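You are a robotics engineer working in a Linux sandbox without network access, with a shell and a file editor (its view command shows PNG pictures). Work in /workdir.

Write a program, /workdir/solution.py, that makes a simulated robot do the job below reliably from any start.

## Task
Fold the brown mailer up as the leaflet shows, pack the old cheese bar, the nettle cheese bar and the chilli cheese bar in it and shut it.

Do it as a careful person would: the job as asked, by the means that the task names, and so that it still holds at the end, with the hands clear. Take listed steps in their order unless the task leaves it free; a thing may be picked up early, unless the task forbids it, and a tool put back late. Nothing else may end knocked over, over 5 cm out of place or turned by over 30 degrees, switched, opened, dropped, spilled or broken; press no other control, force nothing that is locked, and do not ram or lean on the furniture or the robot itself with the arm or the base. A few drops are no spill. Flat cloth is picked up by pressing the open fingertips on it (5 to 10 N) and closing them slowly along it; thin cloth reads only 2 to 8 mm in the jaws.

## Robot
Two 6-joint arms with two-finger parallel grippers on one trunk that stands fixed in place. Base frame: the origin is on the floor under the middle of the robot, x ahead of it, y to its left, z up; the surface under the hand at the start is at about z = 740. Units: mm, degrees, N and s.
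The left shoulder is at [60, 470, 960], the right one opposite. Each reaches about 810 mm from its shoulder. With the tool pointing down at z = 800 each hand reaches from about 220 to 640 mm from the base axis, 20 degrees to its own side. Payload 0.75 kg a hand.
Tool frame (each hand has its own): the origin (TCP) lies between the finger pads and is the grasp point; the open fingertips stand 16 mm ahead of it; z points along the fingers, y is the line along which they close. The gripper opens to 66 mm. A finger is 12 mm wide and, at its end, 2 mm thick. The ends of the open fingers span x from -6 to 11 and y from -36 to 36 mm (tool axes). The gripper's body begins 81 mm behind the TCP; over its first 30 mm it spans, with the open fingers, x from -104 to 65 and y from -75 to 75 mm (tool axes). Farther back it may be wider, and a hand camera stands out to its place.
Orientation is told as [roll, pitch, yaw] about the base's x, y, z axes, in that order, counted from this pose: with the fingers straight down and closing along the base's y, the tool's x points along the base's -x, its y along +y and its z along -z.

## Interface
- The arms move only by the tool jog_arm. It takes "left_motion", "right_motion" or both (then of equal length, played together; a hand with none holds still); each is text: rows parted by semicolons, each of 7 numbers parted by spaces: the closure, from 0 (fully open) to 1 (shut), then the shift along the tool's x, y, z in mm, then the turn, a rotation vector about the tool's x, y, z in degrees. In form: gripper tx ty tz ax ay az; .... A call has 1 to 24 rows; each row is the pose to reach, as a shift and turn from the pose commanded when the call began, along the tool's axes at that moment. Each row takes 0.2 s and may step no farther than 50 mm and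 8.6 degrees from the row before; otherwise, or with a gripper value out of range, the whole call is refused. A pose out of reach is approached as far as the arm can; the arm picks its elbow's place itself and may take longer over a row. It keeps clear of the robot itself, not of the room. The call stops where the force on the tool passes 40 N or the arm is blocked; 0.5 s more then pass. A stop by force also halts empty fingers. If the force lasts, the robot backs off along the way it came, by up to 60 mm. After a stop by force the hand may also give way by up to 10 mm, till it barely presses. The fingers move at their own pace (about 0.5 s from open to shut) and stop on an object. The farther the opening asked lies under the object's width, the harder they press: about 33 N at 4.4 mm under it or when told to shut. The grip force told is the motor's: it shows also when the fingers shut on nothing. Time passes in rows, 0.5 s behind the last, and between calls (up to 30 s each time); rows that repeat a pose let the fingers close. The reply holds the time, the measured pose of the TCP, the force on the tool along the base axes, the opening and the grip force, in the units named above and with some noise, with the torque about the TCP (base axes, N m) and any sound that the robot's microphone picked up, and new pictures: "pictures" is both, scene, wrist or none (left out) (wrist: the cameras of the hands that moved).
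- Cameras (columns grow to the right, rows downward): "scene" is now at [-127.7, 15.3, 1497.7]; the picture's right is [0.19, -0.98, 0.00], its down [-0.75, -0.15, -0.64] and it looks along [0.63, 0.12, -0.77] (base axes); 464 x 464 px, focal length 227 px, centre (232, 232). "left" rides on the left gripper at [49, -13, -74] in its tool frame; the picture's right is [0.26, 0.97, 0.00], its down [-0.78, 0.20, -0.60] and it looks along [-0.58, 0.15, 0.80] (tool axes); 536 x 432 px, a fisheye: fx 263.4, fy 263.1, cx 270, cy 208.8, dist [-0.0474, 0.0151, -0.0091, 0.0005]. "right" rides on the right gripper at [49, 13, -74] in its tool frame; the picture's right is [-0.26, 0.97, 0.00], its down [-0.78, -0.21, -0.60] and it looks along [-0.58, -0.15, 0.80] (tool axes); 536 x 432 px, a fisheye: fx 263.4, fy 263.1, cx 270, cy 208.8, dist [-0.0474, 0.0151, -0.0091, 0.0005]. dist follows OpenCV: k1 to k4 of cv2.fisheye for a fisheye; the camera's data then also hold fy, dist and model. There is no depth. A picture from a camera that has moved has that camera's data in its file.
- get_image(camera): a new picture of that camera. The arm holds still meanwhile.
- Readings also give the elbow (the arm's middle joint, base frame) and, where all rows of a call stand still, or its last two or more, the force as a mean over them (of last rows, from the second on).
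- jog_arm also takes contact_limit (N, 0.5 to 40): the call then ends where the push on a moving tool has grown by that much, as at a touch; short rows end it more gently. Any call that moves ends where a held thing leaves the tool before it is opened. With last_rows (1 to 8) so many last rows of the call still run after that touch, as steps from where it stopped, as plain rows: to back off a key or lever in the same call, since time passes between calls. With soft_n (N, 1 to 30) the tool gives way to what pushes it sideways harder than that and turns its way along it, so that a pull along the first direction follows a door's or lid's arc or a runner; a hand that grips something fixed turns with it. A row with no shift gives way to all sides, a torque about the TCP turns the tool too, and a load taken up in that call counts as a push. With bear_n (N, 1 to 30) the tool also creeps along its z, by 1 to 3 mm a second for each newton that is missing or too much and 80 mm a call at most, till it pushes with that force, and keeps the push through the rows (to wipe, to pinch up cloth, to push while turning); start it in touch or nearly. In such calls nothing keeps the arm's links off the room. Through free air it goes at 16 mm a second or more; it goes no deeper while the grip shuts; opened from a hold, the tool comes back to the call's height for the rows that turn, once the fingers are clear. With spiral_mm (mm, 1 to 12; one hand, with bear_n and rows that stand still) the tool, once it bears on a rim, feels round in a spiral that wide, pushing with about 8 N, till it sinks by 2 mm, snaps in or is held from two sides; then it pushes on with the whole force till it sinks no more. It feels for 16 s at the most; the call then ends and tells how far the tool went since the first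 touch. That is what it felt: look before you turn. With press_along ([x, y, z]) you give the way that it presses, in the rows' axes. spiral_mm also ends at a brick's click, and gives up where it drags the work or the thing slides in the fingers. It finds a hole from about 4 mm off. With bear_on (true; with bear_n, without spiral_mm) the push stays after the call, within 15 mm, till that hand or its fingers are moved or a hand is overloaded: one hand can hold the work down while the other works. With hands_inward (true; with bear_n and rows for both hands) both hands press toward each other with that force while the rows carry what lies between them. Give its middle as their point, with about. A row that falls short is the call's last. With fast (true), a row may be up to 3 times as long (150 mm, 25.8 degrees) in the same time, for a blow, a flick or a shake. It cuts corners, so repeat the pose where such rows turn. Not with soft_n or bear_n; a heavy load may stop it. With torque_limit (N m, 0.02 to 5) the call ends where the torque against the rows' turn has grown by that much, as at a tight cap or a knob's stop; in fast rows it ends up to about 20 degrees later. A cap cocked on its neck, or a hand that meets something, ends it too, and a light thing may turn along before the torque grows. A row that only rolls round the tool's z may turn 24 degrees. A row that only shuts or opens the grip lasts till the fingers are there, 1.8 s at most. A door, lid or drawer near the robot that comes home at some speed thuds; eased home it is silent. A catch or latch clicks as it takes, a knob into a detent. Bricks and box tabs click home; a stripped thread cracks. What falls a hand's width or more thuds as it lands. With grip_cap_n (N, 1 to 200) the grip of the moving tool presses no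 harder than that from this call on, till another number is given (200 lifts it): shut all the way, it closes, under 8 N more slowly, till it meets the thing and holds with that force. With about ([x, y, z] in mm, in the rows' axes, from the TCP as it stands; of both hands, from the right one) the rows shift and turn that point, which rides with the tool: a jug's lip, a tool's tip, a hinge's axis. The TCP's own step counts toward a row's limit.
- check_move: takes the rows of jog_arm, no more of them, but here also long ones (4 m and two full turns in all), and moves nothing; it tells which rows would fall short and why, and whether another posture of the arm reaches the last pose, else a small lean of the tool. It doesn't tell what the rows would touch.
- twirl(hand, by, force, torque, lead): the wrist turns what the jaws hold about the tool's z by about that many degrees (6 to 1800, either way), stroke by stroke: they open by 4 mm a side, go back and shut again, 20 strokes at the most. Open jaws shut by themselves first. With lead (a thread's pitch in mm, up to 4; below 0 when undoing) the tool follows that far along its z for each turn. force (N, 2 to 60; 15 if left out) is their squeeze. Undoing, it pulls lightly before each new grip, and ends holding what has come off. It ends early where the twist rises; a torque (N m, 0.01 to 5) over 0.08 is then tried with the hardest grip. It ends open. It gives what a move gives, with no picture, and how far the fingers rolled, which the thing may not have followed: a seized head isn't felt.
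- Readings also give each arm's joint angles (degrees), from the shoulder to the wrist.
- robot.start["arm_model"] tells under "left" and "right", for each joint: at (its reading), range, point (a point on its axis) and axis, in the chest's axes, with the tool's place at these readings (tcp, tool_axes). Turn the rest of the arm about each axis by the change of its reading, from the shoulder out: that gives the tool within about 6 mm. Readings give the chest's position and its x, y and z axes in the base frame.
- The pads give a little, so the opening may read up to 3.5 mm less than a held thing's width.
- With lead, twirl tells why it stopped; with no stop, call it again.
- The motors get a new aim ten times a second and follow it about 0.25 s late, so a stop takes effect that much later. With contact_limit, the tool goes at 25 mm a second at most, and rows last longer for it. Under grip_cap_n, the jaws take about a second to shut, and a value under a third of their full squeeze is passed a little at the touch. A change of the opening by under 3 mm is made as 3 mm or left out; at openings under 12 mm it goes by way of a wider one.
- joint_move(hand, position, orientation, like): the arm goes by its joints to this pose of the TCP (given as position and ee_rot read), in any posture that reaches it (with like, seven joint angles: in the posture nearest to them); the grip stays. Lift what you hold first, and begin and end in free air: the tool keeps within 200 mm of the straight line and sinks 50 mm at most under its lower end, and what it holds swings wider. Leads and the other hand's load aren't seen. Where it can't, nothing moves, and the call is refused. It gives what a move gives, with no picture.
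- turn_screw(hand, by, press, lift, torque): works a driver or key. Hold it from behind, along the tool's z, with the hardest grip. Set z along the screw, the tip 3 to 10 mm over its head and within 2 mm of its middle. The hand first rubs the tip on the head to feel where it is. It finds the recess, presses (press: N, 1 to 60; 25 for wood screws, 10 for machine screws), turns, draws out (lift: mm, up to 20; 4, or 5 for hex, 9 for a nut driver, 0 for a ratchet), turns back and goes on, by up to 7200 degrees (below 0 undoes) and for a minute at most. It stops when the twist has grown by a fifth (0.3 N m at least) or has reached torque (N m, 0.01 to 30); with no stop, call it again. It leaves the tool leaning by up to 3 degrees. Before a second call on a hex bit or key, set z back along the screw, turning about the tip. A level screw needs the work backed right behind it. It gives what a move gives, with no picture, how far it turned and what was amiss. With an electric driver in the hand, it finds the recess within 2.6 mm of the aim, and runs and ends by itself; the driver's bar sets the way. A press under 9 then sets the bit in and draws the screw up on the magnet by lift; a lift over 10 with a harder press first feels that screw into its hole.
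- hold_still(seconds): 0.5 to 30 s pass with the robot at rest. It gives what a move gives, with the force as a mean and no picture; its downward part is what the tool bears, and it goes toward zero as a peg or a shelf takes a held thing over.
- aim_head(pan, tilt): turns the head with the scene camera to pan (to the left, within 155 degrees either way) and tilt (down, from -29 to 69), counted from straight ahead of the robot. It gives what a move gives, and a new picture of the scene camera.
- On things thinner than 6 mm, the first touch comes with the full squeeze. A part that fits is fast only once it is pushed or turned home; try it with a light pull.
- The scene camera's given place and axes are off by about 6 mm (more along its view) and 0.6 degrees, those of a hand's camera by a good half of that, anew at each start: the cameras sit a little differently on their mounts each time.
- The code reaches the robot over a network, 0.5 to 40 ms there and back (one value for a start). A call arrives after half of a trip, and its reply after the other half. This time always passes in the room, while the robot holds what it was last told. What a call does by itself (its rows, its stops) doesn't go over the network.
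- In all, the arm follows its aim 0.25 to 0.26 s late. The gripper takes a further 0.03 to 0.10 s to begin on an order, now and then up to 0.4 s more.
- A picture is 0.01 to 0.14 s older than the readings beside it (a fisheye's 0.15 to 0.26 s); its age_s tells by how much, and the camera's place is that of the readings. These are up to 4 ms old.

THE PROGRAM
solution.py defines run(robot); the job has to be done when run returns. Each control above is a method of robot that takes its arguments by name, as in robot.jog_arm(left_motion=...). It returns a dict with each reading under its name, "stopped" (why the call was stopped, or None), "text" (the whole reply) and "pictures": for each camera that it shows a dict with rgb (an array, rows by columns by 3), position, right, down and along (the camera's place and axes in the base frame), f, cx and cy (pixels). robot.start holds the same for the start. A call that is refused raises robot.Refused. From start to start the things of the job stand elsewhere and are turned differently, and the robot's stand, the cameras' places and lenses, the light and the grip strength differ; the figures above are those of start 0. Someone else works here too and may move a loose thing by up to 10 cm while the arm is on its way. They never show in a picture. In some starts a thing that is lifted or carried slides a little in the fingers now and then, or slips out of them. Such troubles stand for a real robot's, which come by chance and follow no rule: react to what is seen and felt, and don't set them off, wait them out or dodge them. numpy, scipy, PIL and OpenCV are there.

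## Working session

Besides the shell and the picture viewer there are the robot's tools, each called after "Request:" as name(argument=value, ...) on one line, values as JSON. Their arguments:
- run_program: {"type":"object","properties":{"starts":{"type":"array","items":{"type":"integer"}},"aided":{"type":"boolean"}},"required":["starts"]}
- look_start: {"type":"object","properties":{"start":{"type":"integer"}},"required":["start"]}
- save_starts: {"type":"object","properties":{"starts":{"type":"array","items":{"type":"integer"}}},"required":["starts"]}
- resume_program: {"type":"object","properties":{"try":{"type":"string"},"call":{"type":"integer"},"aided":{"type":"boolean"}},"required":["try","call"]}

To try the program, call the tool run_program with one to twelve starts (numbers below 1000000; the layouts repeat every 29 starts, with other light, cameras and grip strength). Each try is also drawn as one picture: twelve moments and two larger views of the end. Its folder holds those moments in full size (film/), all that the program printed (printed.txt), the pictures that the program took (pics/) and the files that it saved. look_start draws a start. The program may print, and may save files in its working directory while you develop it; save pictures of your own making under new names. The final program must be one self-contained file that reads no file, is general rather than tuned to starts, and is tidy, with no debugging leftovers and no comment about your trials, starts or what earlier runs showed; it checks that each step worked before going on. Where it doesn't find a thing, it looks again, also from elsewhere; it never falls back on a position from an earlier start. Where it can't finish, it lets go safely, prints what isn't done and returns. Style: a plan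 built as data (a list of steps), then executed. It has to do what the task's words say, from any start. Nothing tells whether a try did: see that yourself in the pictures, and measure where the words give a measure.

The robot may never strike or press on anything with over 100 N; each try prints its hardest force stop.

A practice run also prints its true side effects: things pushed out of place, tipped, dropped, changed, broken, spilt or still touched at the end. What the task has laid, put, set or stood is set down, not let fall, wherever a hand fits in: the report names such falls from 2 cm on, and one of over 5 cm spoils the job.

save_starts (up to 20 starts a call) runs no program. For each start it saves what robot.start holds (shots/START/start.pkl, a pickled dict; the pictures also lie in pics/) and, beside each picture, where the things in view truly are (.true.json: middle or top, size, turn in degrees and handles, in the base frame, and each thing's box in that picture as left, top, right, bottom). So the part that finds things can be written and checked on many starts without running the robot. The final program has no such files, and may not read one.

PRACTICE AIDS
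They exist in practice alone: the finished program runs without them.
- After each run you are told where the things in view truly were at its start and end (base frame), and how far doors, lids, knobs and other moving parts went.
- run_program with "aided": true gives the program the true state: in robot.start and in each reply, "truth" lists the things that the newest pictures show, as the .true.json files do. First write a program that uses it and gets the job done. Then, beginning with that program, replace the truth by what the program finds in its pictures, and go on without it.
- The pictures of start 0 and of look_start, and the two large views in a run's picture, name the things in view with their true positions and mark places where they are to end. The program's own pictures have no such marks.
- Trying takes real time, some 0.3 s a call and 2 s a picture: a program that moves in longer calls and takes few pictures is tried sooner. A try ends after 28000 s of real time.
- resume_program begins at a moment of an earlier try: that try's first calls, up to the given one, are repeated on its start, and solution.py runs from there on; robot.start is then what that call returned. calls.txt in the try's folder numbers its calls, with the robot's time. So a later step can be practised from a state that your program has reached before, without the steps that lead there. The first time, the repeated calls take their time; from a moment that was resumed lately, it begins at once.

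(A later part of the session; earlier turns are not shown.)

```bash
cd /workdir && cat src/c_model.py src/d_vision.py
```

```text
# ---------------------------------------------------------------- the mailer

CARD = 3.0
WALL_X, LID_X, TUCK_X = 59.0, 118.2, 232.7
EAR_Y, OUTER_Y, TOP_Y, INNER_Y, WING_Y = 100.0, 103.3, 162.3, 169.1, 92.0


@dataclass
class Panel:
    parent: object
    hinge: np.ndarray       # a point of the crease in the flat blank
    axis: np.ndarray        # folding up turns the panel about this
    outline: np.ndarray     # corners in the flat blank


def build_panels():
    """The panels of the blank by name; those of one side are named (part, side)."""
    def panel(parent, x, y, axis, outline):
        return Panel(parent, vec(x, y, CARD / 2), vec(*axis), np.array(outline, float))

    def both_halves(half):
        return half + [(x, -y) for x, y in reversed(half)]

    ear = [(62.5, 100), (117, 100), (115, 130), (101, 156), (67, 156), (63, 152)]
    wing = [(122, 92), (227.4, 92), (209.5, 142), (170, 142), (160, 137), (150, 131), (141, 124), (133, 116.5),
            (127, 108.5), (123.5, 101)]
    foot = [(54.5, 227.6), (43, 227.6), (41, 230.5), (23, 230.5), (21, 227.6)]
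    tuck = [(TUCK_X, 87.5), (266, 87.5), (273.5, 86), (280, 82), (284, 75.5), (285.5, 68)]
    panels = {
        'floor': panel(None, 0, 0, (0, 0, 0), both_halves([(-WALL_X, OUTER_Y), (WALL_X, OUTER_Y)])),
        'front': panel('floor', -WALL_X, 0, (0, 1, 0), both_halves([(-WALL_X, EAR_Y), (-119, EAR_Y), (-119, 12), (-109, 4)])),
        'back': panel('floor', WALL_X, 0, (0, -1, 0), both_halves([(WALL_X, EAR_Y), (LID_X, EAR_Y)])),
        'lid': panel('back', LID_X, 0, (0, -1, 0), both_halves([(LID_X, WING_Y), (TUCK_X, WING_Y)])),
        'tuck': panel('lid', TUCK_X, 0, (0, -1, 0), both_halves(tuck)),
    }
    for side in (1, -1):
        for name, parent, y, outline in (
                ('front ear', 'front', EAR_Y, [(-x, y) for x, y in ear]),
                ('back ear', 'back', EAR_Y, ear),
                ('wing', 'lid', WING_Y, wing),
                ('outer', 'floor', OUTER_Y, [(-61, OUTER_Y), (61, OUTER_Y), (61, TOP_Y), (-61, TOP_Y)]),
                ('top', ('outer', side), TOP_Y, [(-58, TOP_Y), (58, TOP_Y), (58, INNER_Y), (-58, INNER_Y)]),
                ('inner', ('top', side), INNER_Y, [(-58, INNER_Y), (58, INNER_Y)] + foot + [(-x, y) for x, y in reversed(foot)])):
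            panels[name, side] = panel(parent, 0, side * y, (side, 0, 0), [(x, side * y) for x, y in outline])
    return panels


PANELS = build_panels()


def folded(angles):
    """For each panel the rotation and shift that take it from the flat blank to its folded place."""
    poses = {None: (np.eye(3), np.zeros(3))}
    for name, panel in PANELS.items():
        turn, shift = poses[panel.parent]
        bend = rot(*panel.axis * angles.get(name, 0))
        poses[name] = (turn @ bend, shift + turn @ (panel.hinge - bend @ panel.hinge))
    return poses


def on(name, angles, x, y, z=CARD / 2):
    """Where a point of the flat blank is when the creases have these angles."""
    turn, shift = folded(angles)[name]
    return turn @ vec(x, y, z) + shift


def spread(outline, step=9):
    """Points all over a flat shape and along its edges."""
    corners = np.array(outline, np.float32)
    grid = itertools.product(*(np.arange(low + step / 2, high, step) for low, high in zip(corners.min(0), corners.max(0))))
    inside = [point for point in grid if cv2.pointPolygonTest(corners, tuple(map(float, point)), False) > 0]
    rim = [point for a, b in zip(corners, np.roll(corners, 1, 0)) for point in np.linspace(a, b, 2 + int(np.linalg.norm(a - b) / step))]
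    return np.array(inside + rim, float)


def lifted(points, z):
    return np.column_stack([points, np.full(len(points), z)])


def placed(points, place):
    """Points of a frame on the table, in the base frame."""
    return points @ rot(0, 0, place[2]).T + (place[0], place[1], TABLE)


def rectangle(length, width):
    return np.array([(1, 1), (-1, 1), (-1, -1), (1, -1)]) * (length / 2, width / 2)


BAR = vec(90, 46, 18)
BAR_POINTS = lifted(spread(rectangle(*BAR[:2])), BAR[2])
PANEL_POINTS = {name: lifted(spread(panel.outline), CARD / 2) for name, panel in PANELS.items()}
BASE_EDGE, BASE_TOP = 185, 833      # the robot's base plate overhangs the table
BASE_POINTS = np.array([(BASE_EDGE - x, y, BASE_TOP) for x in (0, 25, 55) for y in range(-600, 601, 12)], float)


@dataclass
class Scene:
    """What is known of the things on the table."""
    place: object = None                            # the mailer's x, y and yaw
    angles: dict = field(default_factory=dict)      # how far its creases are bent
    before: dict = field(default_factory=dict)      # the earlier angles of those not seen since they were worked on
    fixed: set = field(default_factory=set)         # the creases that the side walls have locked
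    bars: dict = field(default_factory=dict)        # x, y and yaw of each bar that lies about
    packed: list = field(default_factory=list)      # the bars that are in the box
    leaflet: np.ndarray = field(default_factory=lambda: np.zeros((0, 3)))
    table: np.ndarray = field(default_factory=lambda: np.zeros((0, 3)))     # points that are bare table

    def mailer_points(self):
        if self.place is None:
            return np.zeros((0, 3))
        poses = folded(self.angles)
        return placed(np.concatenate([PANEL_POINTS[name] @ poses[name][0].T + poses[name][1] for name in PANELS]), self.place)

    def points(self, but=None):
        bars = [placed(BAR_POINTS, bar) for name, bar in self.bars.items() if name != but]
        return np.concatenate([self.mailer_points(), self.leaflet, BASE_POINTS] + bars)


# ---------------------------------------------------------------- pictures

CARD_TINT = 0.15        # how much redder than blue the card is, beside the table's grey


def camera_pose(picture):
    return vec(*picture['position']), Rotation.from_matrix(np.column_stack([picture[k] for k in ('right', 'down', 'along')])).as_matrix()


def sample(image, pixels, order=1):
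    return map_coordinates(image, [pixels[..., 1], pixels[..., 0]], order=order, cval=0)


class View:
    """A picture with its colours balanced on the table, and the place of its camera."""

    def __init__(self, picture, pose=None, mount=None):
        self.position, self.axes = pose or camera_pose(picture)
        self.focal, self.centre = vec(picture['f'], picture.get('fy', picture['f'])), vec(picture['cx'], picture['cy'])
        self.warp = np.array([*picture['dist'][::-1], 1]) if 'dist' in picture else None
        rgb = cv2.GaussianBlur(picture['rgb'].astype(np.float32), (0, 0), 0.7)
        pixels = np.dstack(np.meshgrid(np.arange(rgb.shape[1]), np.arange(rgb.shape[0])))
        clear = np.zeros(rgb.shape[:2], np.uint8)
        clear[3:-3, 3:-3] = 1
        if mount is not None:
            clear[np.linalg.norm(pixels - self.centre, axis=2) > 258] = 0
            for shape in FINGER_SHAPES:
                cv2.fillPoly(clear, [self.project(shape, mount).round().astype(np.int32)], 0)
            clear = cv2.erode(clear, np.ones((9, 9)))
        else:
            clear[self.on_level(pixels, BASE_TOP)[..., 0] < BASE_EDGE + 8] = 0
        ground = self.on_level(pixels[::4, ::4], TABLE)
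        colours = rgb[::4, ::4][(np.abs(ground[..., :2] - (480, 0)) < (220, 520)).all(2) & (clear[::4, ::4] > 0)]
        if len(colours) < 200:
            raise Trouble('a camera does not see the table')
        colours = colours[colours.sum(1) > 0.5 * np.percentile(colours.sum(1), 95)]
        warmth = (colours[:, 0] - colours[:, 2]) / colours.sum(1)
        self.rgb = rgb / np.median(colours[np.abs(warmth - np.percentile(warmth, 8)) < 0.03], 0)
        red, green, blue = np.moveaxis(self.rgb, 2, 0)
        self.light, self.warm = self.rgb.mean(2), red - blue
        self.tint = self.warm / (3 * self.light + 0.01)
        hue = (green - blue) / np.maximum(self.warm, 0.01)
        self.clear = (clear > 0).astype(np.float32)
        self.card = ((self.tint > CARD_TINT / 2) & (self.tint < 2.2 * CARD_TINT) & (np.abs(hue - 0.57) < 0.28) & (self.light > 0.25)) * self.clear
        self.vote = np.where(self.card > 0, 1, -1.0 * (self.light > 0.5) * (self.tint < CARD_TINT / 2) * self.clear).astype(np.float32)

    def project(self, points, pose=None):
        position, axes = pose or (self.position, self.axes)
        local = (points - position) @ axes
        if self.warp is None:
            return self.centre + self.focal * local[..., :2] / np.maximum(local[..., 2:], 1)
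        off = np.hypot(local[..., :1], local[..., 1:2]) + 1e-9
        angle = np.minimum(np.arctan2(off, local[..., 2:]), 1.6)
        return self.centre + self.focal * local[..., :2] * angle * np.polyval(self.warp, angle ** 2) / off

    def rays(self, pixels, axes=None):
        flat = (pixels - self.centre) / self.focal
        off = np.linalg.norm(flat, axis=-1, keepdims=True) + 1e-9
        angle = np.arctan(off) if self.warp is None else off
        for _ in range(0 if self.warp is None else 6):
            angle = np.minimum(off / np.polyval(self.warp, angle ** 2), 1.6)
        return np.concatenate([np.sin(angle) * flat / off, np.cos(angle)], -1) @ (self.axes if axes is None else axes).T

    def from_above(self, image, place, length, width, step, z=0):
        """A part of an image as it would look from straight above, with rows along the x of a frame on the table."""
        x, y = np.meshgrid(np.arange(-length / 2, length / 2, step), np.arange(-width / 2, width / 2, step), indexing='ij')
        points = placed(np.dstack([x, y, np.full(x.shape, z)]), place)
        return points, cv2.remap(image, self.project(points).astype(np.float32), None, cv2.INTER_LINEAR)

    def on_level(self, pixels, z):
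        """Where the rays of some pixels meet a level plane."""
        rays = self.rays(pixels)
        return self.position + rays * (z - self.position[2]) / np.minimum(rays[..., 2:], -1e-3)


def finger_shapes():
    """Outlines, in tool axes, that together cover the open fingers."""
    corners = np.array([(10, 0, 16), (-1, 0, 16), (19, 25, -34), (19, 3, -34), (-18, 25, -34), (-18, 3, -34), (33, 28, -48), (33, 4, -48),
                        (-27, 28, -56), (-27, 5, -56), (22, 28, -72), (22, 4, -72), (-24, 4, -75), (-24, 28, -75)]) + (0, OPEN / 2, 0)
    return [np.concatenate([np.linspace(p, q, 6) for p, q in ((a, b), (b, tip), (tip, a))]) * (1, side, 1)
            for side in (1, -1) for a, b in itertools.combinations(corners, 2) for tip in corners[:2]]


FINGER_SHAPES = finger_shapes()


def find_mount(view, light, mount):
    """Where a camera really sits on its hand, from the outline of the open fingertips."""
    points, along = [], []
    for side in (1, -1):
        outer, inner = vec(9.67, side * 33.17, 16.06), vec(-0.74, side * 33.17, 16.06)
        for start, way, low, high, count, sign in ((outer, vec(0.18, side * 0.5, -1), 2.5, 22, 10, 1), (inner, vec(1, 0, 0), 2.6, 7.8, 5, 1),
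                                                   (inner, vec(-0.34, side * 0.09, -1), 4, 35, 10, -1)):
            points += [start + way * step for step in np.linspace(low, high, count)]
            along += [way * side * sign] * count
    points, along = np.array(points), np.array(along)

    def pose(change):
        return mount[0] + change[:3], mount[1] @ rot(*change[3:])

    change = np.zeros(6)
    for width in (14, 6, 3, 2):
        pixels = view.project(points, pose(change))
        normals = (view.project(points + along / 10, pose(change)) - pixels)[:, ::-1] * (1, -1)
        normals /= np.linalg.norm(normals, axis=1, keepdims=True)
        line = pixels[:, None] + normals[:, None] * np.arange(-width, width + 0.1, 0.25)[:, None]
        profile = sample(light, line)
        profile *= np.sign(np.mean(profile[:, -1] - profile[:, 0]))
        step = np.gradient(profile, axis=1).argmax(1)
        found = line[np.arange(len(line)), step]
        good = (profile[:, -1] - profile[:, 0] > 0.2) & (step > 0) & (step < line.shape[1] - 1)
        change = least_squares(lambda c: np.append(((view.project(points, pose(c)) - found) * normals).sum(1)[good],
                                                   0.4 * c / (3, 3, 3, 0.3, 0.3, 0.3)), change, loss='soft_l1', f_scale=0.3).x
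    return pose(change)


# ---------------------------------------------------------------- finding the mailer

def rim(outline, step, margin=0.0):
    """Points along an outline and the outward normal at each."""
    sense = np.sign(cv2.contourArea(outline.astype(np.float32), oriented=True))
    points, normals = [], []
    for a, b in zip(outline, np.roll(outline, -1, 0)):
        count = max(1, round(np.linalg.norm(b - a) / step))
        points += [a + (b - a) * (k + margin) / count for k in range(count)]
        normals += [sense * unit(b - a)[::-1] * (1, -1)] * count
    return np.array(points), np.array(normals)


def blank_map():
    """Which panel each square millimetre of the flat blank belongs to."""
    labels = np.full((600, 600), -1, np.int16)
    for index, panel in enumerate(PANELS.values()):
        cv2.fillPoly(labels, [((panel.outline[:, ::-1] + 300) * 8).round().astype(np.int32)], index, shift=3)
    return labels


NAMES = list(PANELS)
BLANK_MAP = blank_map()
RIMS = [rim(panel.outline, 3.5, 0.5) for panel in PANELS.values()]
EDGE_PANEL = np.concatenate([np.full(len(points), index) for index, (points, _) in enumerate(RIMS)])
EDGE_POINT = lifted(np.concatenate([points for points, _ in RIMS]), CARD / 2)
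EDGE_NORMAL = lifted(np.concatenate([normals for _, normals in RIMS]), 0)
SHAPES = [lifted(rim(panel.outline, 35)[0], CARD / 2) for panel in PANELS.values()]


class Fit:
    """The mailer's place and creases, and small changes of the cameras' poses, made to agree with some views."""

    def __init__(self, views, place, angles, place_doubt, angle_doubts, camera_doubt):
        self.views = views
        self.prior = np.concatenate([place, [angles.get(name, 0) for name in NAMES], np.zeros(6 * len(views))])
        self.doubt = np.concatenate([np.multiply(place_doubt, (1, 1, 0.4)), [angle_doubts.get(name, 0) for name in NAMES],
                                     np.tile(np.repeat(camera_doubt, 3), len(views))])
        self.values, self.free = self.prior.copy(), np.flatnonzero(self.doubt)
        self.limits = [(-np.inf, np.inf)] * len(self.prior)
        self.limits[3:3 + len(NAMES)] = [(-25 if 'ear' in name[0] else -5, 91 if name == 'lid' else 170) for name in NAMES]
        self.match, self.seen, self.information = 0, 0, None

    @property
    def place(self):
        return self.values[:3].copy()

    @property
    def angles(self):
        return dict(zip(NAMES, self.values[3:]))

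    def poses(self, values):
        """The turns and shifts of the panels and the poses of the cameras, all in the mailer's frame."""
        panels = folded(dict(zip(NAMES, values[3:])))
        frame, origin = rot(0, 0, values[2]), vec(*values[:2], TABLE)
        cameras = [(frame.T @ (view.position + change[:3] - origin), frame.T @ rot(*change[3:]) @ view.axes)
                   for view, change in zip(self.views, values[3 + len(NAMES):].reshape(-1, 6))]
        return np.array([panels[name][0] for name in NAMES]), np.array([panels[name][1] for name in NAMES]), cameras

    def overlap(self, values):
        """How much card, less how much of other things, the views show where the mailer is taken to be."""
        turns, shifts, cameras = self.poses(values)
        shapes = [shape @ turn.T + shift for shape, turn, shift in zip(SHAPES, turns, shifts)]
        total, ends = 0, np.cumsum([len(shape) for shape in shapes])[:-1]
        for view, camera in zip(self.views, cameras):
            mask = np.zeros(view.vote.shape, np.uint8)
            for pixels in np.split((view.project(np.concatenate(shapes), camera) * 8).astype(np.int32), ends):
                cv2.fillPoly(mask, [pixels], 1, shift=3)
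            total += cv2.mean(view.vote, mask)[0] * cv2.countNonZero(mask)
        return total

    def search(self, scales=(0.6, 0.3, 0.15, 0.07), least=1.0):
        """Climb to the best overlap, in what is doubted by more than the least."""
        def score(values):
            return self.overlap(values) - 10 * np.sum(((values - self.prior)[self.free] / self.doubt[self.free]) ** 2)

        best = score(self.values)
        for scale in scales:
            for _ in range(10):
                before = best
                for index, sign in itertools.product(np.flatnonzero(self.doubt > least), (1, -1)):
                    trial = self.values.copy()
                    trial[index] += sign * scale * self.doubt[index]
                    rating = score(trial) if self.limits[index][0] <= trial[index] <= self.limits[index][1] else -np.inf
                    if rating > best:
                        best, self.values = rating, trial
                if best == before:
                    break
        return best

    @staticmethod
    def depth(turns, shifts, origin, rays):
        """How far each ray goes till it meets the mailer."""
        starts = np.einsum('pi,pij->pj', origin - shifts, turns)[:, None]
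        ways = rays @ turns
        length = (CARD / 2 - starts[..., 2]) / (ways[..., 2] + 1e-9)
        cells = np.clip(starts[..., :2] + length[..., None] * ways[..., :2] + 300.5, 0, 599).astype(int)
        hit = (BLANK_MAP[cells[..., 0], cells[..., 1]] == np.arange(len(NAMES))[:, None]) & (length > 0)
        return np.where(hit, length, np.inf).min(0)

    def edges(self, view, turns, shifts, camera, chosen=slice(None)):
        """The edge points in sight: their panels, places in the blank, pixels, outward normals, and the depth behind them."""
        panel, point, normal = EDGE_PANEL[chosen], EDGE_POINT[chosen], EDGE_NORMAL[chosen]
        centre = np.einsum('nij,nj->ni', turns[panel], point) + shifts[panel]
        face, out = turns[panel][:, :, 2], np.einsum('nij,nj->ni', turns[panel], normal)
        sight = centre - camera[0]
        across = np.cross(sight, np.cross(face, out))
        across *= np.sign((across * out).sum(1, keepdims=True)) / np.linalg.norm(across, axis=1, keepdims=True)
        rise = np.sign((across * face).sum(1, keepdims=True)) * CARD / 2
        pixels = view.project(centre + rise * face, camera)
        along = view.project(centre + rise * face + np.cross(face, out) / 10, camera) - pixels
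        normals = along[:, ::-1] * (1, -1) / (np.linalg.norm(along, axis=1, keepdims=True) + 1e-9)
        normals *= np.sign(((view.project(centre + rise * face + across / 10, camera) - pixels) * normals).sum(1, keepdims=True))
        behind = np.min([self.depth(turns, shifts, camera[0], view.rays(pixels + step * normals, camera[1])) for step in (1.5, 4)], 0)
        behind -= np.linalg.norm(sight, axis=1)
        keep = (behind > 6) & (sample(view.clear, pixels, 0) > 0)
        return panel[keep], (point + rise * (0, 0, 1))[keep], pixels[keep], normals[keep], behind[keep]

    def refine(self, widths=(8, 4, 2.5, 2)):
        """Bring the mailer's outline onto the edges between card and other things."""
        for width in widths:
            turns, shifts, cameras = self.poses(self.values)
            matches, self.seen = [], 0
            for view, camera in zip(self.views, cameras):
                panel, point, pixels, normals, behind = self.edges(view, turns, shifts, camera)
                line = pixels[:, None] + normals[:, None] * np.arange(-width, width + 0.1, 0.25)[:, None]
                slope = -4 * np.gradient(sample(view.warm, line), axis=1) * sample(view.clear, line, 0)
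                step = slope.argmax(1)
                found = line[np.arange(len(line)), step]
                outer = np.isinf(behind) & (sample(view.light, pixels + 4 * normals) > 0.45) & (sample(view.light, pixels - 4 * normals) > 0.25)
                good = outer & (slope.max(1) > 0.035) & (step > 0) & (step < line.shape[1] - 1)
                good &= (sample(view.card, found - 3 * normals, 0) > 0) & (sample(view.tint, found + 3 * normals) < CARD_TINT / 2)
                matches.append((panel[good], point[good], found[good], normals[good]))
                self.seen += outer.sum()

            def misses(free):
                values = self.values.copy()
                values[self.free] = free
                turns, shifts, cameras = self.poses(values)
                apart = [((view.project(np.einsum('nij,nj->ni', turns[panel], point) + shifts[panel], camera) - found) * normals).sum(1)
                         for view, camera, (panel, point, found, normals) in zip(self.views, cameras, matches)]
                soft = max(0.6, width / 4)
                apart = np.concatenate(apart)
                return np.append(np.sign(apart) * soft * np.sqrt(np.log1p((apart / soft) ** 2)) / 1.5,
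                                 (free - self.prior[self.free]) / self.doubt[self.free])

            result = least_squares(misses, self.values[self.free], x_scale=self.doubt[self.free], max_nfev=12)
            self.values[self.free], self.information = result.x, result.jac.T @ result.jac
            self.match = np.sum(np.abs(result.fun[:-len(self.free)]) < 0.55) / max(self.seen, 1)
        return self

    def scan(self, name, low, high):
        """Turn a flap through a range of angles, and leave it where its edges show best."""
        index, ratings = NAMES.index(name), []
        angles = np.arange(low, high, 1.5)
        for angle in angles:
            self.values[3 + index] = angle
            turns, shifts, cameras = self.poses(self.values)
            rating = 0
            for view, camera in zip(self.views, cameras):
                pixels, normals = self.edges(view, turns, shifts, camera, EDGE_PANEL == index)[2:4]
                line = pixels[:, None] + normals[:, None] * np.arange(-2, 2.1)[:, None]
                shade = np.abs(np.diff(np.log(sample(view.light, line) + 0.1))) + 2 * np.abs(np.diff(sample(view.tint, line)))
                inside = sample(view.card, pixels - 4 * normals, 0)
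                rating += np.sum(np.minimum(shade @ (0.5, 1, 1, 0.5) / 0.2, 1) * inside - 0.4)
            ratings.append(rating)
        self.values[3 + index] = angles[np.argmax(ratings)]
        return angles, ratings


def find_mailer(view, angles):
    """Search the whole table for the mailer, bent as it is taken to be."""
    pixels = np.argwhere(view.card > 0)[:, ::-1]
    ground = view.on_level(pixels, TABLE)
    mask = np.zeros(view.card.shape, np.uint8)
    mask[tuple(pixels[(np.abs(ground[:, :2] - (400, 0)) < (300, 500)).all(1)].T[::-1])] = 1
    count, _, stats, middles = cv2.connectedComponentsWithStats(cv2.morphologyEx(mask, cv2.MORPH_CLOSE, np.ones((5, 5))))
    if count < 2:
        raise Trouble('the mailer is not in sight')
    body = Scene(vec(0, 0, 0), angles).mailer_points().mean(0)
    middle = view.on_level(middles[1 + stats[1:, cv2.CC_STAT_AREA].argmax()], body[2])
    fits = [Fit([view], vec(*(middle - rot(0, 0, yaw) @ body)[:2], yaw), angles, 50, {}, (0, 0)) for yaw in range(-180, 180, 30)]
    return max(fits, key=lambda fit: fit.search((0.4, 0.2, 0.1, 0.04))).place


# ---------------------------------------------------------------- finding the other things

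BAR_COLOURS = {'old': ((0.3, 0.3, 0.28), (1.5, 1.2, 0.55)),       # sleeve and cheese, against the table's grey
               'nettle': ((0.55, 0.88, 0.45), (1.4, 1.4, 1.05)),
               'chilli': ((1.25, 0.42, 0.36), (1.5, 1.3, 0.8))}
CONTRASTS = np.array([(0.25, 0.25, 0.25), (1.5, -1.5, 0), (0, 1.2, -1.2)], np.float32).T


def bar_pattern(name, step, label):
    """How a bar looks from above, with its label shifted to one side, or hidden."""
    x, y = np.meshgrid(np.arange(-54, 54.1), np.arange(-33, 33.1), indexing='ij')
    image = np.full((*x.shape, 3), 0.9, np.float32)
    image[(np.abs(x) <= BAR[0] / 2) & (np.abs(y) <= BAR[1] / 2)] = BAR_COLOURS[name][1]
    image[(np.abs(x) <= 32) & (np.abs(y) <= BAR[1] / 2)] = BAR_COLOURS[name][0]
    if label is not None:
        image[(np.abs(x) <= 25) & (np.abs(y - label) <= 15)] = 1.25
    return cv2.GaussianBlur(image, (0, 0), step)[::step, ::step] @ CONTRASTS


def match_bar(view, name, middle, size, step, yaws, z):
    """The best match for a bar in a square around a point: how good it is, and the bar's place."""
    patterns, best = [bar_pattern(name, step, label) for label in (-4, 4, None)], (0, None)
    image = np.where(view.clear[..., None] > 0, view.rgb, 0.9).astype(np.float32) @ CONTRASTS
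    for yaw in yaws:
        points, patch = view.from_above(image, (*middle[:2], yaw), size + 108, size + 66, step, z)
        ripple = np.random.default_rng(0).normal(0, 0.05, patch.shape).astype(np.float32)     # keeps plain areas from matching
        match = np.max([cv2.matchTemplate(patch + ripple, pattern, cv2.TM_CCOEFF_NORMED) for pattern in patterns], 0)
        row, column = np.unravel_index(match.argmax(), match.shape)
        best = max(best, (match[row, column], vec(*points[row + 54 // step, column + 33 // step, :2], yaw)), key=lambda rated: rated[0])
    return best


def find_bar(view, name, middle, size, base=0):
    """Look for a bar coarsely and then finely.  It lies as high as the base over the table."""
    z = base + BAR[2] - 2
    place = match_bar(view, name, middle, size, 3, range(0, 180, 15), z)[1]
    if place is None:
        return 0, None
    return match_bar(view, name, place, 16, 2, place[2] + np.arange(-10, 10.1, 2), z)


def find_leaflet(view):
    """Points on an upright wall over the leaflet's foot."""
    points, light = view.from_above(view.light, (760, 0, 0), 420, 1100, 3)
    white = (light > min(1.2, (1 + np.percentile(light, 96)) / 2)) & (view.from_above(view.card, (760, 0, 0), 420, 1100, 3)[1] < 0.3)
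    _, labels, stats, _ = cv2.connectedComponentsWithStats(cv2.dilate(white.astype(np.uint8), np.ones((3, 3))))
    if len(stats) < 2 or stats[1:, cv2.CC_STAT_AREA].max() < 1500:
        return np.zeros((0, 3))
    hull = cv2.convexHull(points[labels == 1 + stats[1:, cv2.CC_STAT_AREA].argmax()][:, :2].astype(np.float32))[:, 0]
    front = rim(hull, 10)
    foot = front[0][(front[1][:, 0] < -0.8) & (front[0][:, 0] < hull[:, 0].min() + 90)]
    return np.concatenate([lifted(foot + (z / 8, 0), TABLE + z) for z in range(0, 281, 14)])
```

```bash
cd /workdir && cat src/d_world.py src/dev.py src/f_pack.py
```

```text
# ---------------------------------------------------------------- looking

HEAD_AIMS = ((0, 55), (18, 60), (-18, 60))
PARKED = Way(at=(300, 450, 250), turn=leaning(90, 10, 90), finger=0)
LOOKOUTS = [Way(at=(15, 205, 215), turn=leaning(90, 62, 90), finger=0), Way(at=(5, 190, 165), turn=leaning(90, 36, 90), finger=0)]
PAD_MARGIN = 2      # the fingertips are taken to be this much lower than they look
CALIBRATION_TURNS = ((100, 42, 150), (115, 20, 90), (90, 33, 90), (180, 18, 0), (90, 52, 50), (90, 45, 0), (90, 45, -60), (180, 15, 180))


def snapshots(rig, *hands):
    """Pictures of the hands' cameras, taken when the arms have come to rest."""
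    rig.wait(0.6)
    return [dict(seen(rig.robot.get_image(camera=hand.name))['pictures'][hand.name], like=hand.q) for hand in hands]


def hand_view(hand, picture):
    return View(picture, hand.camera(hand.readings_in(picture)), hand.mount)


def open_hands(rig):
    if min(hand.aim.grip for hand in rig.hands.values()) < OPEN:
        rig.move([Way(gap=OPEN, time=0.6)], [Way(gap=OPEN, time=0.6)], grip_cap_n=200)


def park(rig, side):
    rig.use((0, 0, 0), side)
    rig.jump(rig.near, PARKED)


def head_picture(rig, attempt):
    """Take the hands out of the head's sight, and return its picture of the table."""
    for side in (1, -1):
        park(rig, side)
    pan, tilt = HEAD_AIMS[attempt % len(HEAD_AIMS)]
    picture = rig.robot.aim_head(pan=pan, tilt=tilt)['pictures']['scene']
    keep('scene', rig, picture)
    return picture


def head_view(rig, picture):
    position, axes = camera_pose(picture)
    return View(picture, (position + axes @ rig.head[0], axes @ rig.head[1]))


def survey(rig):
    """Find the leaflet, the bare table and the bars that lie about; look elsewhere for those not seen at first."""
    scene, views = rig.scene, []
    scene.bars = {}
    for attempt in range(len(HEAD_AIMS)):
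        views.append(head_view(rig, head_picture(rig, attempt)))
        for name in BAR_COLOURS:
            if name not in scene.packed and name not in scene.bars:
                match, place = find_bar(views[-1], name, (450, 0), 1150)
                print('   ', name, '%.2f' % match, place)
                if match > 0.55:
                    scene.bars[name] = place
        if len(scene.bars) + len(scene.packed) == len(BAR_COLOURS):
            break
    if abs(scene.angles.get('back', 0)) < 20:
        scene.leaflet = find_leaflet(views[0])
    bare = (np.abs(views[0].tint) < 0.035) & (np.abs(views[0].light - 0.95) < 0.25) & (views[0].clear > 0)
    points, bare = views[0].from_above(bare.astype(np.float32), (450, 0, 0), 500, 1300, 6)
    scene.table = points[cv2.erode(bare, np.ones((3, 3))) > 0.9]
    return views[0]


def side_views(rig):
    """Views of the mailer from its left and its right, slanting and from above."""
    place, hands, pictures = rig.scene.place, list(rig.hands.values()), []
    for lookout in LOOKOUTS:
        for hand in hands:
            rig.use((max(place[0], 310), place[1], np.clip(place[2], -8, 8)), hand.side)
            rig.jump(hand, lookout)
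        open_hands(rig)
        pictures += snapshots(rig, *hands)
    keep('look', rig, pictures)
    return [hand_view(hand, picture) for hand, picture in zip(itertools.cycle(hands), pictures)]


def look(rig):
    """See where the mailer is now and how far its creases are bent, and work in its frame from here on."""
    scene, side = rig.scene, rig.side
    for attempt in range(len(HEAD_AIMS)):
        views = side_views(rig)
        fit = compare(rig, track(views, scene))
        if fit.match > 0.6 and fit.seen > 80:
            scene.place, scene.angles, scene.before = fit.place, fit.angles, {}
            rig.use(scene.place, side)
            return views
        scene.place = find_mailer(head_view(rig, head_picture(rig, attempt)), scene.angles)
    raise Trouble('the mailer cannot be made out')


def track(views, scene):
    """Fit the mailer to some views, trying its last-worked creases both as they were and as they should be."""
    doubts = {name: 4 if abs(scene.angles.get(name, 0)) > 5 else 1 for name in NAMES[1:] if name not in scene.fixed}
    doubts.update({name: 20 for name in scene.before})
    guesses = [{**scene.angles, **{name: angle + share * (scene.angles[name] - angle) for name, angle in scene.before.items()}}
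               for share in ((1, 0.5, 0) if scene.before else (1,))]
    fit = max((Fit(views, scene.place, guess, 15, doubts, (0.7, 0.2)) for guess in guesses), key=lambda fit: fit.search(least=5))
    fit.refine()
    for name in scene.before:
        if name[0] in ('front ear', 'back ear', 'wing'):
            fit.scan(name, -20, 125)
    return fit


def learn_arms(rig):
    """Take pictures of the flat blank from many sides, and learn from them where the hands and the head really are."""
    scene, pictures = rig.scene, {hand: [] for hand in rig.hands.values()}
    for side, hand in rig.hands.items():
        points = rig.obstacles(hand)
        for (toward, lean, yaw) in CALIBRATION_TURNS:
            turn = leaning(toward, lean, yaw)
            for x, y in ((90, 110 * abs(sin(yaw))), (90, 120), (40, 120), (20, 170)):
                rig.use((*placed(vec(x, side * y, 0), scene.place)[:2], 0), side)
                way = Way(at=-turn[:, 2] * (135 + lean / 3), turn=turn, finger=0)
                aim = rig.target(hand.aim, way)
                if rig.posture(hand, [aim]) is not None and rig.stretch(hand, aim) < 585 and clearance(aim.tcp, aim.tool, OPEN, points) > 35:
                    rig.jump(hand, way)
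                    pictures[hand] += snapshots(rig, hand)
                    break
        park(rig, side)
    keep('cal', rig, list(pictures.values()))
    scene.place, share = calibrate(pictures, scene.place)
    print('calibrated', share, [len(p) for p in pictures.values()])
    for hand in pictures:
        hand.aim = Aim(*hand.true_pose(hand.q), gap=hand.aim.gap, grip=hand.aim.grip)
    view = View(head_picture(rig, 0))
    fit = Fit([view], scene.place, {}, 0, {}, (8, 0.7))
    fit.search()
    fit.refine((4, 2.5, 2))
    shift, turn = fit.values[-6:].reshape(2, 3)
    print('head', fit.match, shift, turn)
    rig.learnt = share > 0.8 and fit.match > 0.7 and np.abs(shift).max() < 25 and np.abs(turn).max() < 2.2
    if rig.learnt:
        rig.head = shift @ view.axes, rot(*turn @ view.axes)


def calibrate(pictures, place):
    """Fit each arm's errors to its pictures of the flat blank.  Returns the blank's place and the share of pictures that agree."""
    sightings = []
    for hand, shots in pictures.items():
        views = [hand_view(hand, picture) for picture in shots]
        hand.mount = find_mount(views[0], np.mean([view.light for view in views], 0), MOUNT[hand.side])
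        for picture in shots:
            fit = Fit([hand_view(hand, picture)], place, {}, 0, {}, (18, 4))
            fit.search()
            fit.refine((10, 6, 3, 2))
            if fit.match > 0.7 and fit.seen > 60:
                doubt = np.linalg.inv(fit.information) + np.diag(np.repeat((0.4, 0.08), 3) ** 2)
                sightings.append((hand, hand.readings_in(picture), fit.poses(fit.values)[2][0], np.linalg.cholesky(np.linalg.inv(doubt)).T))
    if min(sum(sighting[0] is hand for sighting in sightings) for hand in pictures) < 4:
        return place, 0

    def misses(values):
        errors, frame = dict(zip(pictures, values[3:].reshape(2, -1))), rot(0, 0, values[2])
        apart = []
        for hand, q, (position, axes), weight in sightings:
            told, told_axes = hand.camera(q, errors[hand])
            apart.append(weight @ np.append(placed(position, values[:3]) - told, rotvec(frame @ axes @ told_axes.T)))
        return np.append(apart, (values - prior) / doubts)

    prior, doubts = np.concatenate([place, USUAL_ERRORS, USUAL_ERRORS]), np.concatenate([(30, 30, 5), ERROR_DOUBTS, ERROR_DOUBTS])
    values = least_squares(misses, prior, x_scale=doubts).x
    result = least_squares(misses, values, x_scale=doubts, loss='cauchy', f_scale=2.5)
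    for hand, errors in zip(pictures, result.x[3:].reshape(2, -1)):
        hand.errors = errors - np.eye(len(errors))[2] * PAD_MARGIN
    agreeing = np.linalg.norm(result.fun[:6 * len(sightings)].reshape(-1, 6), axis=1) < 7
    return result.x[:3], agreeing.sum() / sum(map(len, pictures.values()))


# ---- development aids
import pickle, sys
np.set_printoptions(precision=1, suppress=True, linewidth=200)
TN={'front wall':'front','back wall':'back','lid':'lid','tuck':'tuck','tuck flap':'tuck','lid tuck':'tuck'}
for _s,_n in ((1,'left'),(-1,'right')):
    for _a,_b in (('front ear','front ear'),('back ear','back ear'),('lid wing','wing'),('outer wall','outer'),('wall top','top'),('inner wall','inner')): TN[_n+' '+_a]=(_b,_s)
def things(r):
    t=r.get('truth',[]); return t.get('things',[]) if isinstance(t,dict) else t
def short(k): return k[0] if isinstance(k,str) else 'LR'[k[1]<0]+''.join(w[0] for w in k[0].split())
def truth_state(r):
    place=None; ang={}
    for t in things(r):
        if t['name']=='brown mailer': place=(t['centre'][0],t['centre'][1],t['yaw']+90,t['centre'][2],t['tilt'])
        elif 'now' in t: ang[TN.get(t['name'][13:],t['name'])]=t['now']
    return place,ang
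def truth(r):
    p,a=truth_state(r)
    return ('M%d,%d y%d z%d t%d '%p if p else '')+' '.join(sorted('%s=%.0f'%(short(k),v) for k,v in a.items() if abs(v)>1.5))
SEEN={}
def say(rig,tag,hand=None,keep=False):
    hand=hand or rig.near; want=rig.axes.T@(hand.aim.tip-rig.origin); I=lambda v:','.join('%.0f'%x for x in v)
    p,a=truth_state(rig.reply); new=[]
    if p and np.abs(vec(*p)-SEEN.get('M',0)).max()>1.4: SEEN['M']=vec(*p); new.append('M%d,%d y%d z%d t%d'%p)
    for k,v in a.items():
        if abs(v-SEEN.get(k,0))>1.4: SEEN[k]=v; new.append('%s=%.0f'%(short(k),v))
    print('%.0f'%rig.reply['time_s'],tag,I(want),'e'+I(rig.tip(hand)-want),'F'+I(rig.axes.T@rig.reply[hand.name+'_wrist_force']),'op%.0f'%rig.opening(hand),*sorted(new),*rig.sounds); keep or rig.sounds.clear()
def onwall(rig):
    p,a=truth_state(rig.reply)
    if not p: return
    A=side_angles(*[a.get((k,rig.side),0) for k in ('outer','top','inner')]); R,t=folded(A)['inner',1]; q=R.T@(rig.tip(rig.near)-t)
    print('      (%.0f,%.0f,%.0f) L%.0f off%.0f'%(*A.values(),q[1]-INNER_Y,q[2]))
def load_cal(rig,start):
    for h in rig.hands.values():
        h.errors=np.array(CAL[start][h.name][:17]); h.settle(rig.reply)
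def resync(rig,up=0):
    for h in rig.hands.values():
        rig.jump(h,Way(by=(0,0,up)))
CAL={0: {'left': [4.4, 2.643, 2.583, -0.138, 0.531, 0.221, -0.452, -0.331, 0.334, 1.763, 0.679, -0.225, -0.948, 0.254, 0.249, 0.119, 0.012, -0.875, 0.319, 6.774, -0.062, -0.026, -0.319], 'right': [-0.889, 0.668, 3.574, -0.301, 0.269, 0.252, 0.514, 0.008, 0.061, -1.721, -1.622, 1.266, -0.775, 0.254, -0.487, 0.071, 0.003, 3.469, 2.195, -1.043, 0.025, -0.082, 0.269]}, 19: {'left': [-1.367, -0.338, 2.196, -0.058, 0.414, 0.055, -0.112, 0.173, -0.43, 0.436, -0.444, 5.434, -0.72, 0.261, -0.512, 0.133, 0.18, 0.148, -1.1, -1.126, 0.008, 0.157, -0.114], 'right': [8.313, -1.715, 2.891, -0.13, 1.053, -0.004, -0.009, -0.804, -0.114, 0.097, 2.141, -0.525, -0.991, 0.021, 0.122, -0.025, -0.344, -1.521, 2.411, -4.498, -0.034, -0.108, 0.086]}}
for _s in CAL.values():
    for _v in _s.values(): _v[2]-=3
np.set_printoptions(suppress=True)
def begin(robot,start,side=1,place=None,angles=None):
    rig=Rig(robot,Scene()); load_cal(rig,start)
    if place is None:
        place=truth_state(robot.start)[0][:3]
    rig.use(place,side); rig.scene.place=vec(*place); rig.scene.angles=dict(angles or {})
    if robot.start.get('fake'): FAKE.place=place; FAKE.angles=angles or {}
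    return rig
def locate(rig,side,place,**ang):
    if rig.robot.start.get('fake'): FAKE.place=place; FAKE.angles.update(ang); a=FAKE.angles
    else: p,a=truth_state(rig.reply); place=p[:3] if p else place; a={**ang,**a}
    rig.use(place,side); rig.scene.place=vec(*place); rig.scene.angles.update(a); return a

def foot(rig,tag=''):
    p,a=truth_state(rig.reply)
    if not p: return
    v=[a.get((k,rig.side),0) for k in ('outer','top','inner')]; q=on(('inner',1),side_angles(*v),0,229)
    print('  ',tag,'(%.1f,%.1f,%.1f) foot %.1f,%.1f op%.1f ff%.0f'%(*v,q[1],q[2],rig.opening(rig.near),rig.reply[rig.near.name+'_finger_force']),'F',np.round(rig.reply[rig.near.name+'_wrist_force']))

KEPT=[]
def keep(tag,rig,*data):
    if rig.robot.start.get('fake'): return
    sc=rig.scene; r=dict(truth=list(MERGED.values()),time_s=rig.reply['time_s']) if tag in('look','bar') else rig.reply; MERGED.clear()
    KEPT.append(dict(tag=tag,data=data,truth=things(r),place=sc.place,angles=dict(sc.angles),before=dict(sc.before),packed=list(sc.packed),leaflet=sc.leaflet,bars=dict(sc.bars),time=r['time_s'],head=rig.head,
        cal={h.name:(h.errors,h.mount) for h in rig.hands.values()})); rig.last_truth=r
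    pickle.dump(KEPT[-1],open('keep%02d_%s.pkl'%(len(KEPT),tag),'wb'))
OVERRIDE=False
def compare(rig,fit):
    p,a=truth_state(getattr(rig,'last_truth',{})); A=fit.angles; d=''
    if p:
        off=SEEN.setdefault('off',fit.place-p[:3]); d=' d%.1f,%.1f,%.1f'%tuple(fit.place-p[:3]-off)
    print('%.0f LOOK %.0f,%.0f,%.0f%s m%.2f/%d'%(rig.reply['time_s'],*fit.place,d,fit.match,fit.seen),' '.join('%s=%.0f'%(short(k),A[k])+('(%.0f)'%a[k] if k in a and abs(A[k]-a[k])>2.5 else '' if k in a else '?') for k in A if k in rig.scene.before or k in a and abs(A[k]-a[k])>3.5))
    if p and OVERRIDE:
        if np.abs(fit.place-p[:3]-off).max()>4: fit.values[:3]=p[:3]+off; print('   OVERRIDE place')
        for k,v in a.items():
            if k in A and abs(A[k]-v)>6: fit.values[3+NAMES.index(k)]=v
        for k in rig.scene.before:
            if k not in a and abs(A[k]-rig.scene.angles[k])>12: fit.values[3+NAMES.index(k)]=rig.scene.angles[k]
        fit.match=1; fit.seen=999
    return fit
def bar_error(rig,name,place):
    for t in things(getattr(rig,'last_truth',{})):
        if t['name']==name+' cheese bar' and place is not None: return vec(*place[:2]-t['centre'][:2]-SEEN.get('off',np.zeros(3))[:2],wrap(place[2]-t['yaw'],180))
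def mark(rig,step):
    print('== %.0f'%rig.reply['time_s'],step.name,'lead',rig.lead)
    if rig.robot.start.get('fake'): return
    SEEN['n']=SEEN.get('n',0)+1
    pickle.dump(dict(step=step.name,time=rig.reply['time_s'],scene=vars(rig.scene),head=rig.head,lead=rig.lead,off=SEEN.get('off'),hands={s:(h.errors,h.mount,h.q,h.command,h.slack,vars(h.aim)) for s,h in rig.hands.items()}),open('state%02d.pkl'%SEEN['n'],'wb'))
import builtins
def print(*a,**k):
    if globals().get('DRY') or not globals().get('LOGGING',True): return builtins.print(*a,**k)
    with open('log.txt','a') as f: builtins.print(*a,file=f)
    t=' '.join(map(str,a))
    if t.startswith(('done','not done')): builtins.print(t[:150])
MERGED={}
def seen(r):
    MERGED.update({t['name']:t for t in things(r)}); return r


# ---------------------------------------------------------------- the bars

BAR_GRIP = 5        # N; soft food keeps a dent from about 7 N on
GRIP_HEIGHT = 6     # of the fingertips over what the bar lies on
HOVER = 75
SLOTS = {'old': -58, 'nettle': 58, 'chilli': 0}
PACKING_TURNS = ((180, 16), (180, 22), (180, 28), (0, 28))      # yaws and leans of the hand that keep it off the open lid
ANY_TURNS = tuple(itertools.product((0, 180), (4, 16, 28, 34, 40, 46)))


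@dataclass
class Grasp:
    name: str
    hand: Hand
    place: np.ndarray       # the frame of the bar, with the wrist leaning toward its -x
    yaw: float
    lean: float

    def way(self, x=0, y=0, z=0, **more):
        """The way point at which the bar is held at a point of the frame in use."""
        at = vec(x + 7 * np.tan(np.radians(self.lean)), y, z + GRIP_HEIGHT)
        return Way(at=at, turn=leaning(180, self.lean, self.yaw), finger=0, **more)

    def hover(self, **more):
        """The way point from which the hand's camera sees the whole bar."""
        return self.way(-1.2 * self.lean * (self.yaw == 0), 0, HOVER, **more)


def rate_grasp(rig, grasp, points):
    """How well a grasp suits the arm and keeps clear of the points; 0 if it cannot be made."""
    hand = grasp.hand
    rig.use(grasp.place, hand.side)
    aims = [rig.target(hand.aim, way) for way in [grasp.hover(gap=OPEN)] + [grasp.way(z=z, gap=OPEN) for z in (50, 25, 0)]]
    stretch = max(rig.stretch(hand, aim) for aim in aims)
    q = rig.posture(hand, aims) if stretch < 594 else None
    if q is None or abs(q[5]) < 14:
        return 0
    free = min(clearance(aim.tcp, aim.tool, OPEN, points) for aim in aims)
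    return (free > 1) * (200 + 2 * min(free, 15) - 0.3 * grasp.lean - 0.3 * max(stretch - 540, 0) + min(room(q), 15) - 10 * (q[5] < 0))


def plan_grasp(rig, name, turns):
    """The best way to take a bar, or None."""
    best, points = (0, None), rig.scene.points(but=name)
    for hand, end, skew, turn in itertools.product(rig.hands.values(), (0, 180), (0, -10, 10, -20, 20), turns):
        grasp = Grasp(name, hand, rig.scene.bars[name] + (0, 0, end + skew), *turn)
        best = max(best, (rate_grasp(rig, grasp, points) - 1.5 * abs(skew), grasp), key=lambda rated: rated[0])
    return best[1]


def approach(rig, name, turns):
    """Hover over a bar and look at it, till it is seen to lie where the hand is about to take it."""
    for _ in range(4):
        grasp = plan_grasp(rig, name, turns)
        if grasp is None:
            raise Trouble(f'there is no way to take the {name} bar')
        hand, expected = grasp.hand, rig.scene.bars[name]
        park(rig, -hand.side)
        rig.use(grasp.place, hand.side)
        rig.jump(hand, grasp.hover(), [grasp.way(z=28), grasp.way()])
        open_hands(rig)
        picture, = snapshots(rig, hand)
        keep('bar', rig, picture, name, hand.name)
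        match, place = find_bar(hand_view(hand, picture), name, expected, 240)
        print('   ', name, hand.name, grasp.yaw, grasp.lean, '%.2f' % match, place, bar_error(rig, name, place))
        if match < 0.5:
            raise Trouble(f'the {name} bar is not where it was')
        change = vec(*(place - expected)[:2], wrap(place[2] - expected[2], 180))
        rig.scene.bars[name], grasp.place = place, grasp.place + change
        if np.abs(change).max() < 20 and rate_grasp(rig, grasp, rig.scene.points(but=name)):
            return grasp
    raise Trouble(f'the {name} bar does not stay in place')


def holds_bar(rig, hand):
    return abs(rig.opening(hand) - BAR[1]) < 5


def take(rig, name, turns):
    """Grip a bar across its width and lift it."""
    grasp = approach(rig, name, turns)
    rig.use(grasp.place, grasp.hand.side)
    rig.move([grasp.way(z=28), grasp.way(speed=40)])
    rig.move([Way(gap=BAR[1], grip=0, time=0.6), Way(time=1.4)], grip_cap_n=BAR_GRIP)
    say(rig, 'grip')
    if not holds_bar(rig, grasp.hand):
        raise Trouble(f'the fingers missed the {name} bar')
    grasp.hand.load = grasp
    del rig.scene.bars[name]
    rig.move([Way(by=(0, 0, 15), speed=40), Way(by=(0, 0, 35))], carrying=True)
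    return grasp


def set_down(rig, grasp, x, y, z, gap):
    rig.move([grasp.way(x, y, z + 12), grasp.way(x, y, z - 1, speed=20), Way(time=0.4)], carrying=True)
    say(rig, 'down')
    if not holds_bar(rig, grasp.hand):
        raise Trouble(f'the {grasp.name} bar has slipped from the fingers')
    grasp.hand.load = None
    rig.move([Way(gap=gap, time=0.6), Way(time=0.4), Way(by=(0, 0, 24), speed=50)], grip_cap_n=200)


def lay_down(rig, grasp, place):
    """Lay the held bar on the table."""
    rig.use(place, grasp.hand.side)
    rig.jump(grasp.hand, grasp.way(z=50), [grasp.way()])
    set_down(rig, grasp, 0, 0, 0, OPEN)
    rig.scene.bars[grasp.name] = place
    rig.move([Way(by=(0, 0, 45))])


def free_spot(rig, grasp, busy):
    """A place on the bare table for the held bar, away from the busy points and from other things."""
    side, things, best = grasp.hand.side, rig.scene.points(), (0, None)
    taken, table = cKDTree(np.concatenate([things, busy])[:, :2]), cKDTree(rig.scene.table[:, :2])
    for x, y, skew in itertools.product(range(280, 600, 20), range(200, 540, 20), (0, -30, 30)):
        place = vec(x, side * y, side * np.degrees(np.arctan2(y - SHOULDER[1][1], x)) + skew)
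        points = placed(BAR_POINTS, place)[:, :2]
        if taken.query(points)[0].min() > 25 and table.query(points)[0].max() < 8:
            rating = min(rate_grasp(rig, way, things) for way in (replace(grasp, place=place), replace(grasp, place=place, yaw=180, lean=22)))
            best = max(best, (rating - 0.1 * np.linalg.norm(place[:2] - grasp.place[:2]) - 0.1 * abs(x - 440), place), key=lambda rated: rated[0])
    return best[1]


def move_bar(rig, name, busy=np.zeros((0, 3))):
    """Lay a bar where it is out of the way and easy to take."""
    grasp = take(rig, name, ANY_TURNS)
    spot = free_spot(rig, grasp, busy)
    lay_down(rig, grasp, grasp.place if spot is None else spot)
    print('   moved', name, spot)


def overhang(rig, grasp, x, y, z):
    """How far the bar that is held at this point lies ahead of the middle of the fingers."""
    picture, = snapshots(rig, grasp.hand)
    keep('bar', rig, picture, grasp.name, grasp.hand.name)
    if not holds_bar(rig, grasp.hand):
        raise Trouble(f'the {grasp.name} bar has slipped from the fingers')
    miss = rig.tip(grasp.hand) - grasp.way(x, y, z).at
    middle = rig.origin + rig.axes @ (vec(x, y, z) + miss)
    match, place = find_bar(hand_view(grasp.hand, picture), grasp.name, middle, 50, z + miss[2])
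    shift = rig.axes[:2, 0] @ (place - middle)[:2] if match > 0.45 else 0
    print('   in hand %.2f' % match, rig.axes[:2, :2].T @ (place - middle)[:2], '%.0f' % wrap(place[2] - rig.scene.place[2], 180), bar_error(rig, grasp.name, place))
    if abs(shift) > 10:
        raise Trouble(f'the {grasp.name} bar has slid in the fingers')
    return shift


def pack(rig, name):
    """Set a bar down on the floor of the box, and push it on if its slot is near a wall."""
    survey(rig)
    if name not in rig.scene.bars:
        raise Trouble(f'the {name} bar is not in sight')
    if plan_grasp(rig, name, PACKING_TURNS) is None:
        move_bar(rig, name)
    grasp = take(rig, name, PACKING_TURNS)
    rig.use(rig.scene.place, grasp.hand.side)
    slot = SLOTS[name] * rig.side
    y = np.clip(slot, -34, 34)
    rig.jump(grasp.hand, grasp.way(-6, 190, 80), [grasp.way(4, y, 80), grasp.way(4, y, CARD)])
    x = 5 - overhang(rig, grasp, -6, 190, 80)
    rig.move([grasp.way(x, y, 80, speed=120)], carrying=True)
    set_down(rig, grasp, x, y, CARD, BAR[1] + 8)
    x, _, z = grasp.way(5, y, CARD).at
    if slot != y:
        way = np.sign(slot)
        rig.move([Way(at=(x, y - way * 40, z + 24), gap=0, time=0.8), Way(by=(0, 0, -22)),
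                  Way(at=(x, slot - way * (BAR[1] / 2 + 7), z + 2), speed=30), Way(time=0.4), Way(by=(0, -way * 6, 20))])
    rig.move([Way(at=(x - 15, 0, 100)), Way(at=(x - 25, 200, 120), speed=150)])
    say(rig, 'off')


def is_packed(rig, name):
    """Whether a bar is seen lying in the box."""
    scene = rig.scene
    slot = placed(vec(0, SLOTS[name], 0), scene.place)
    match, place = max((find_bar(view, name, slot, 60, CARD) for view in look(rig)), key=lambda rated: rated[0])
    print('   in box', name, '%.2f' % match, place, bar_error(rig, name, place))
    if match > 0.45:
        scene.packed.append(name)
    return match > 0.45
```

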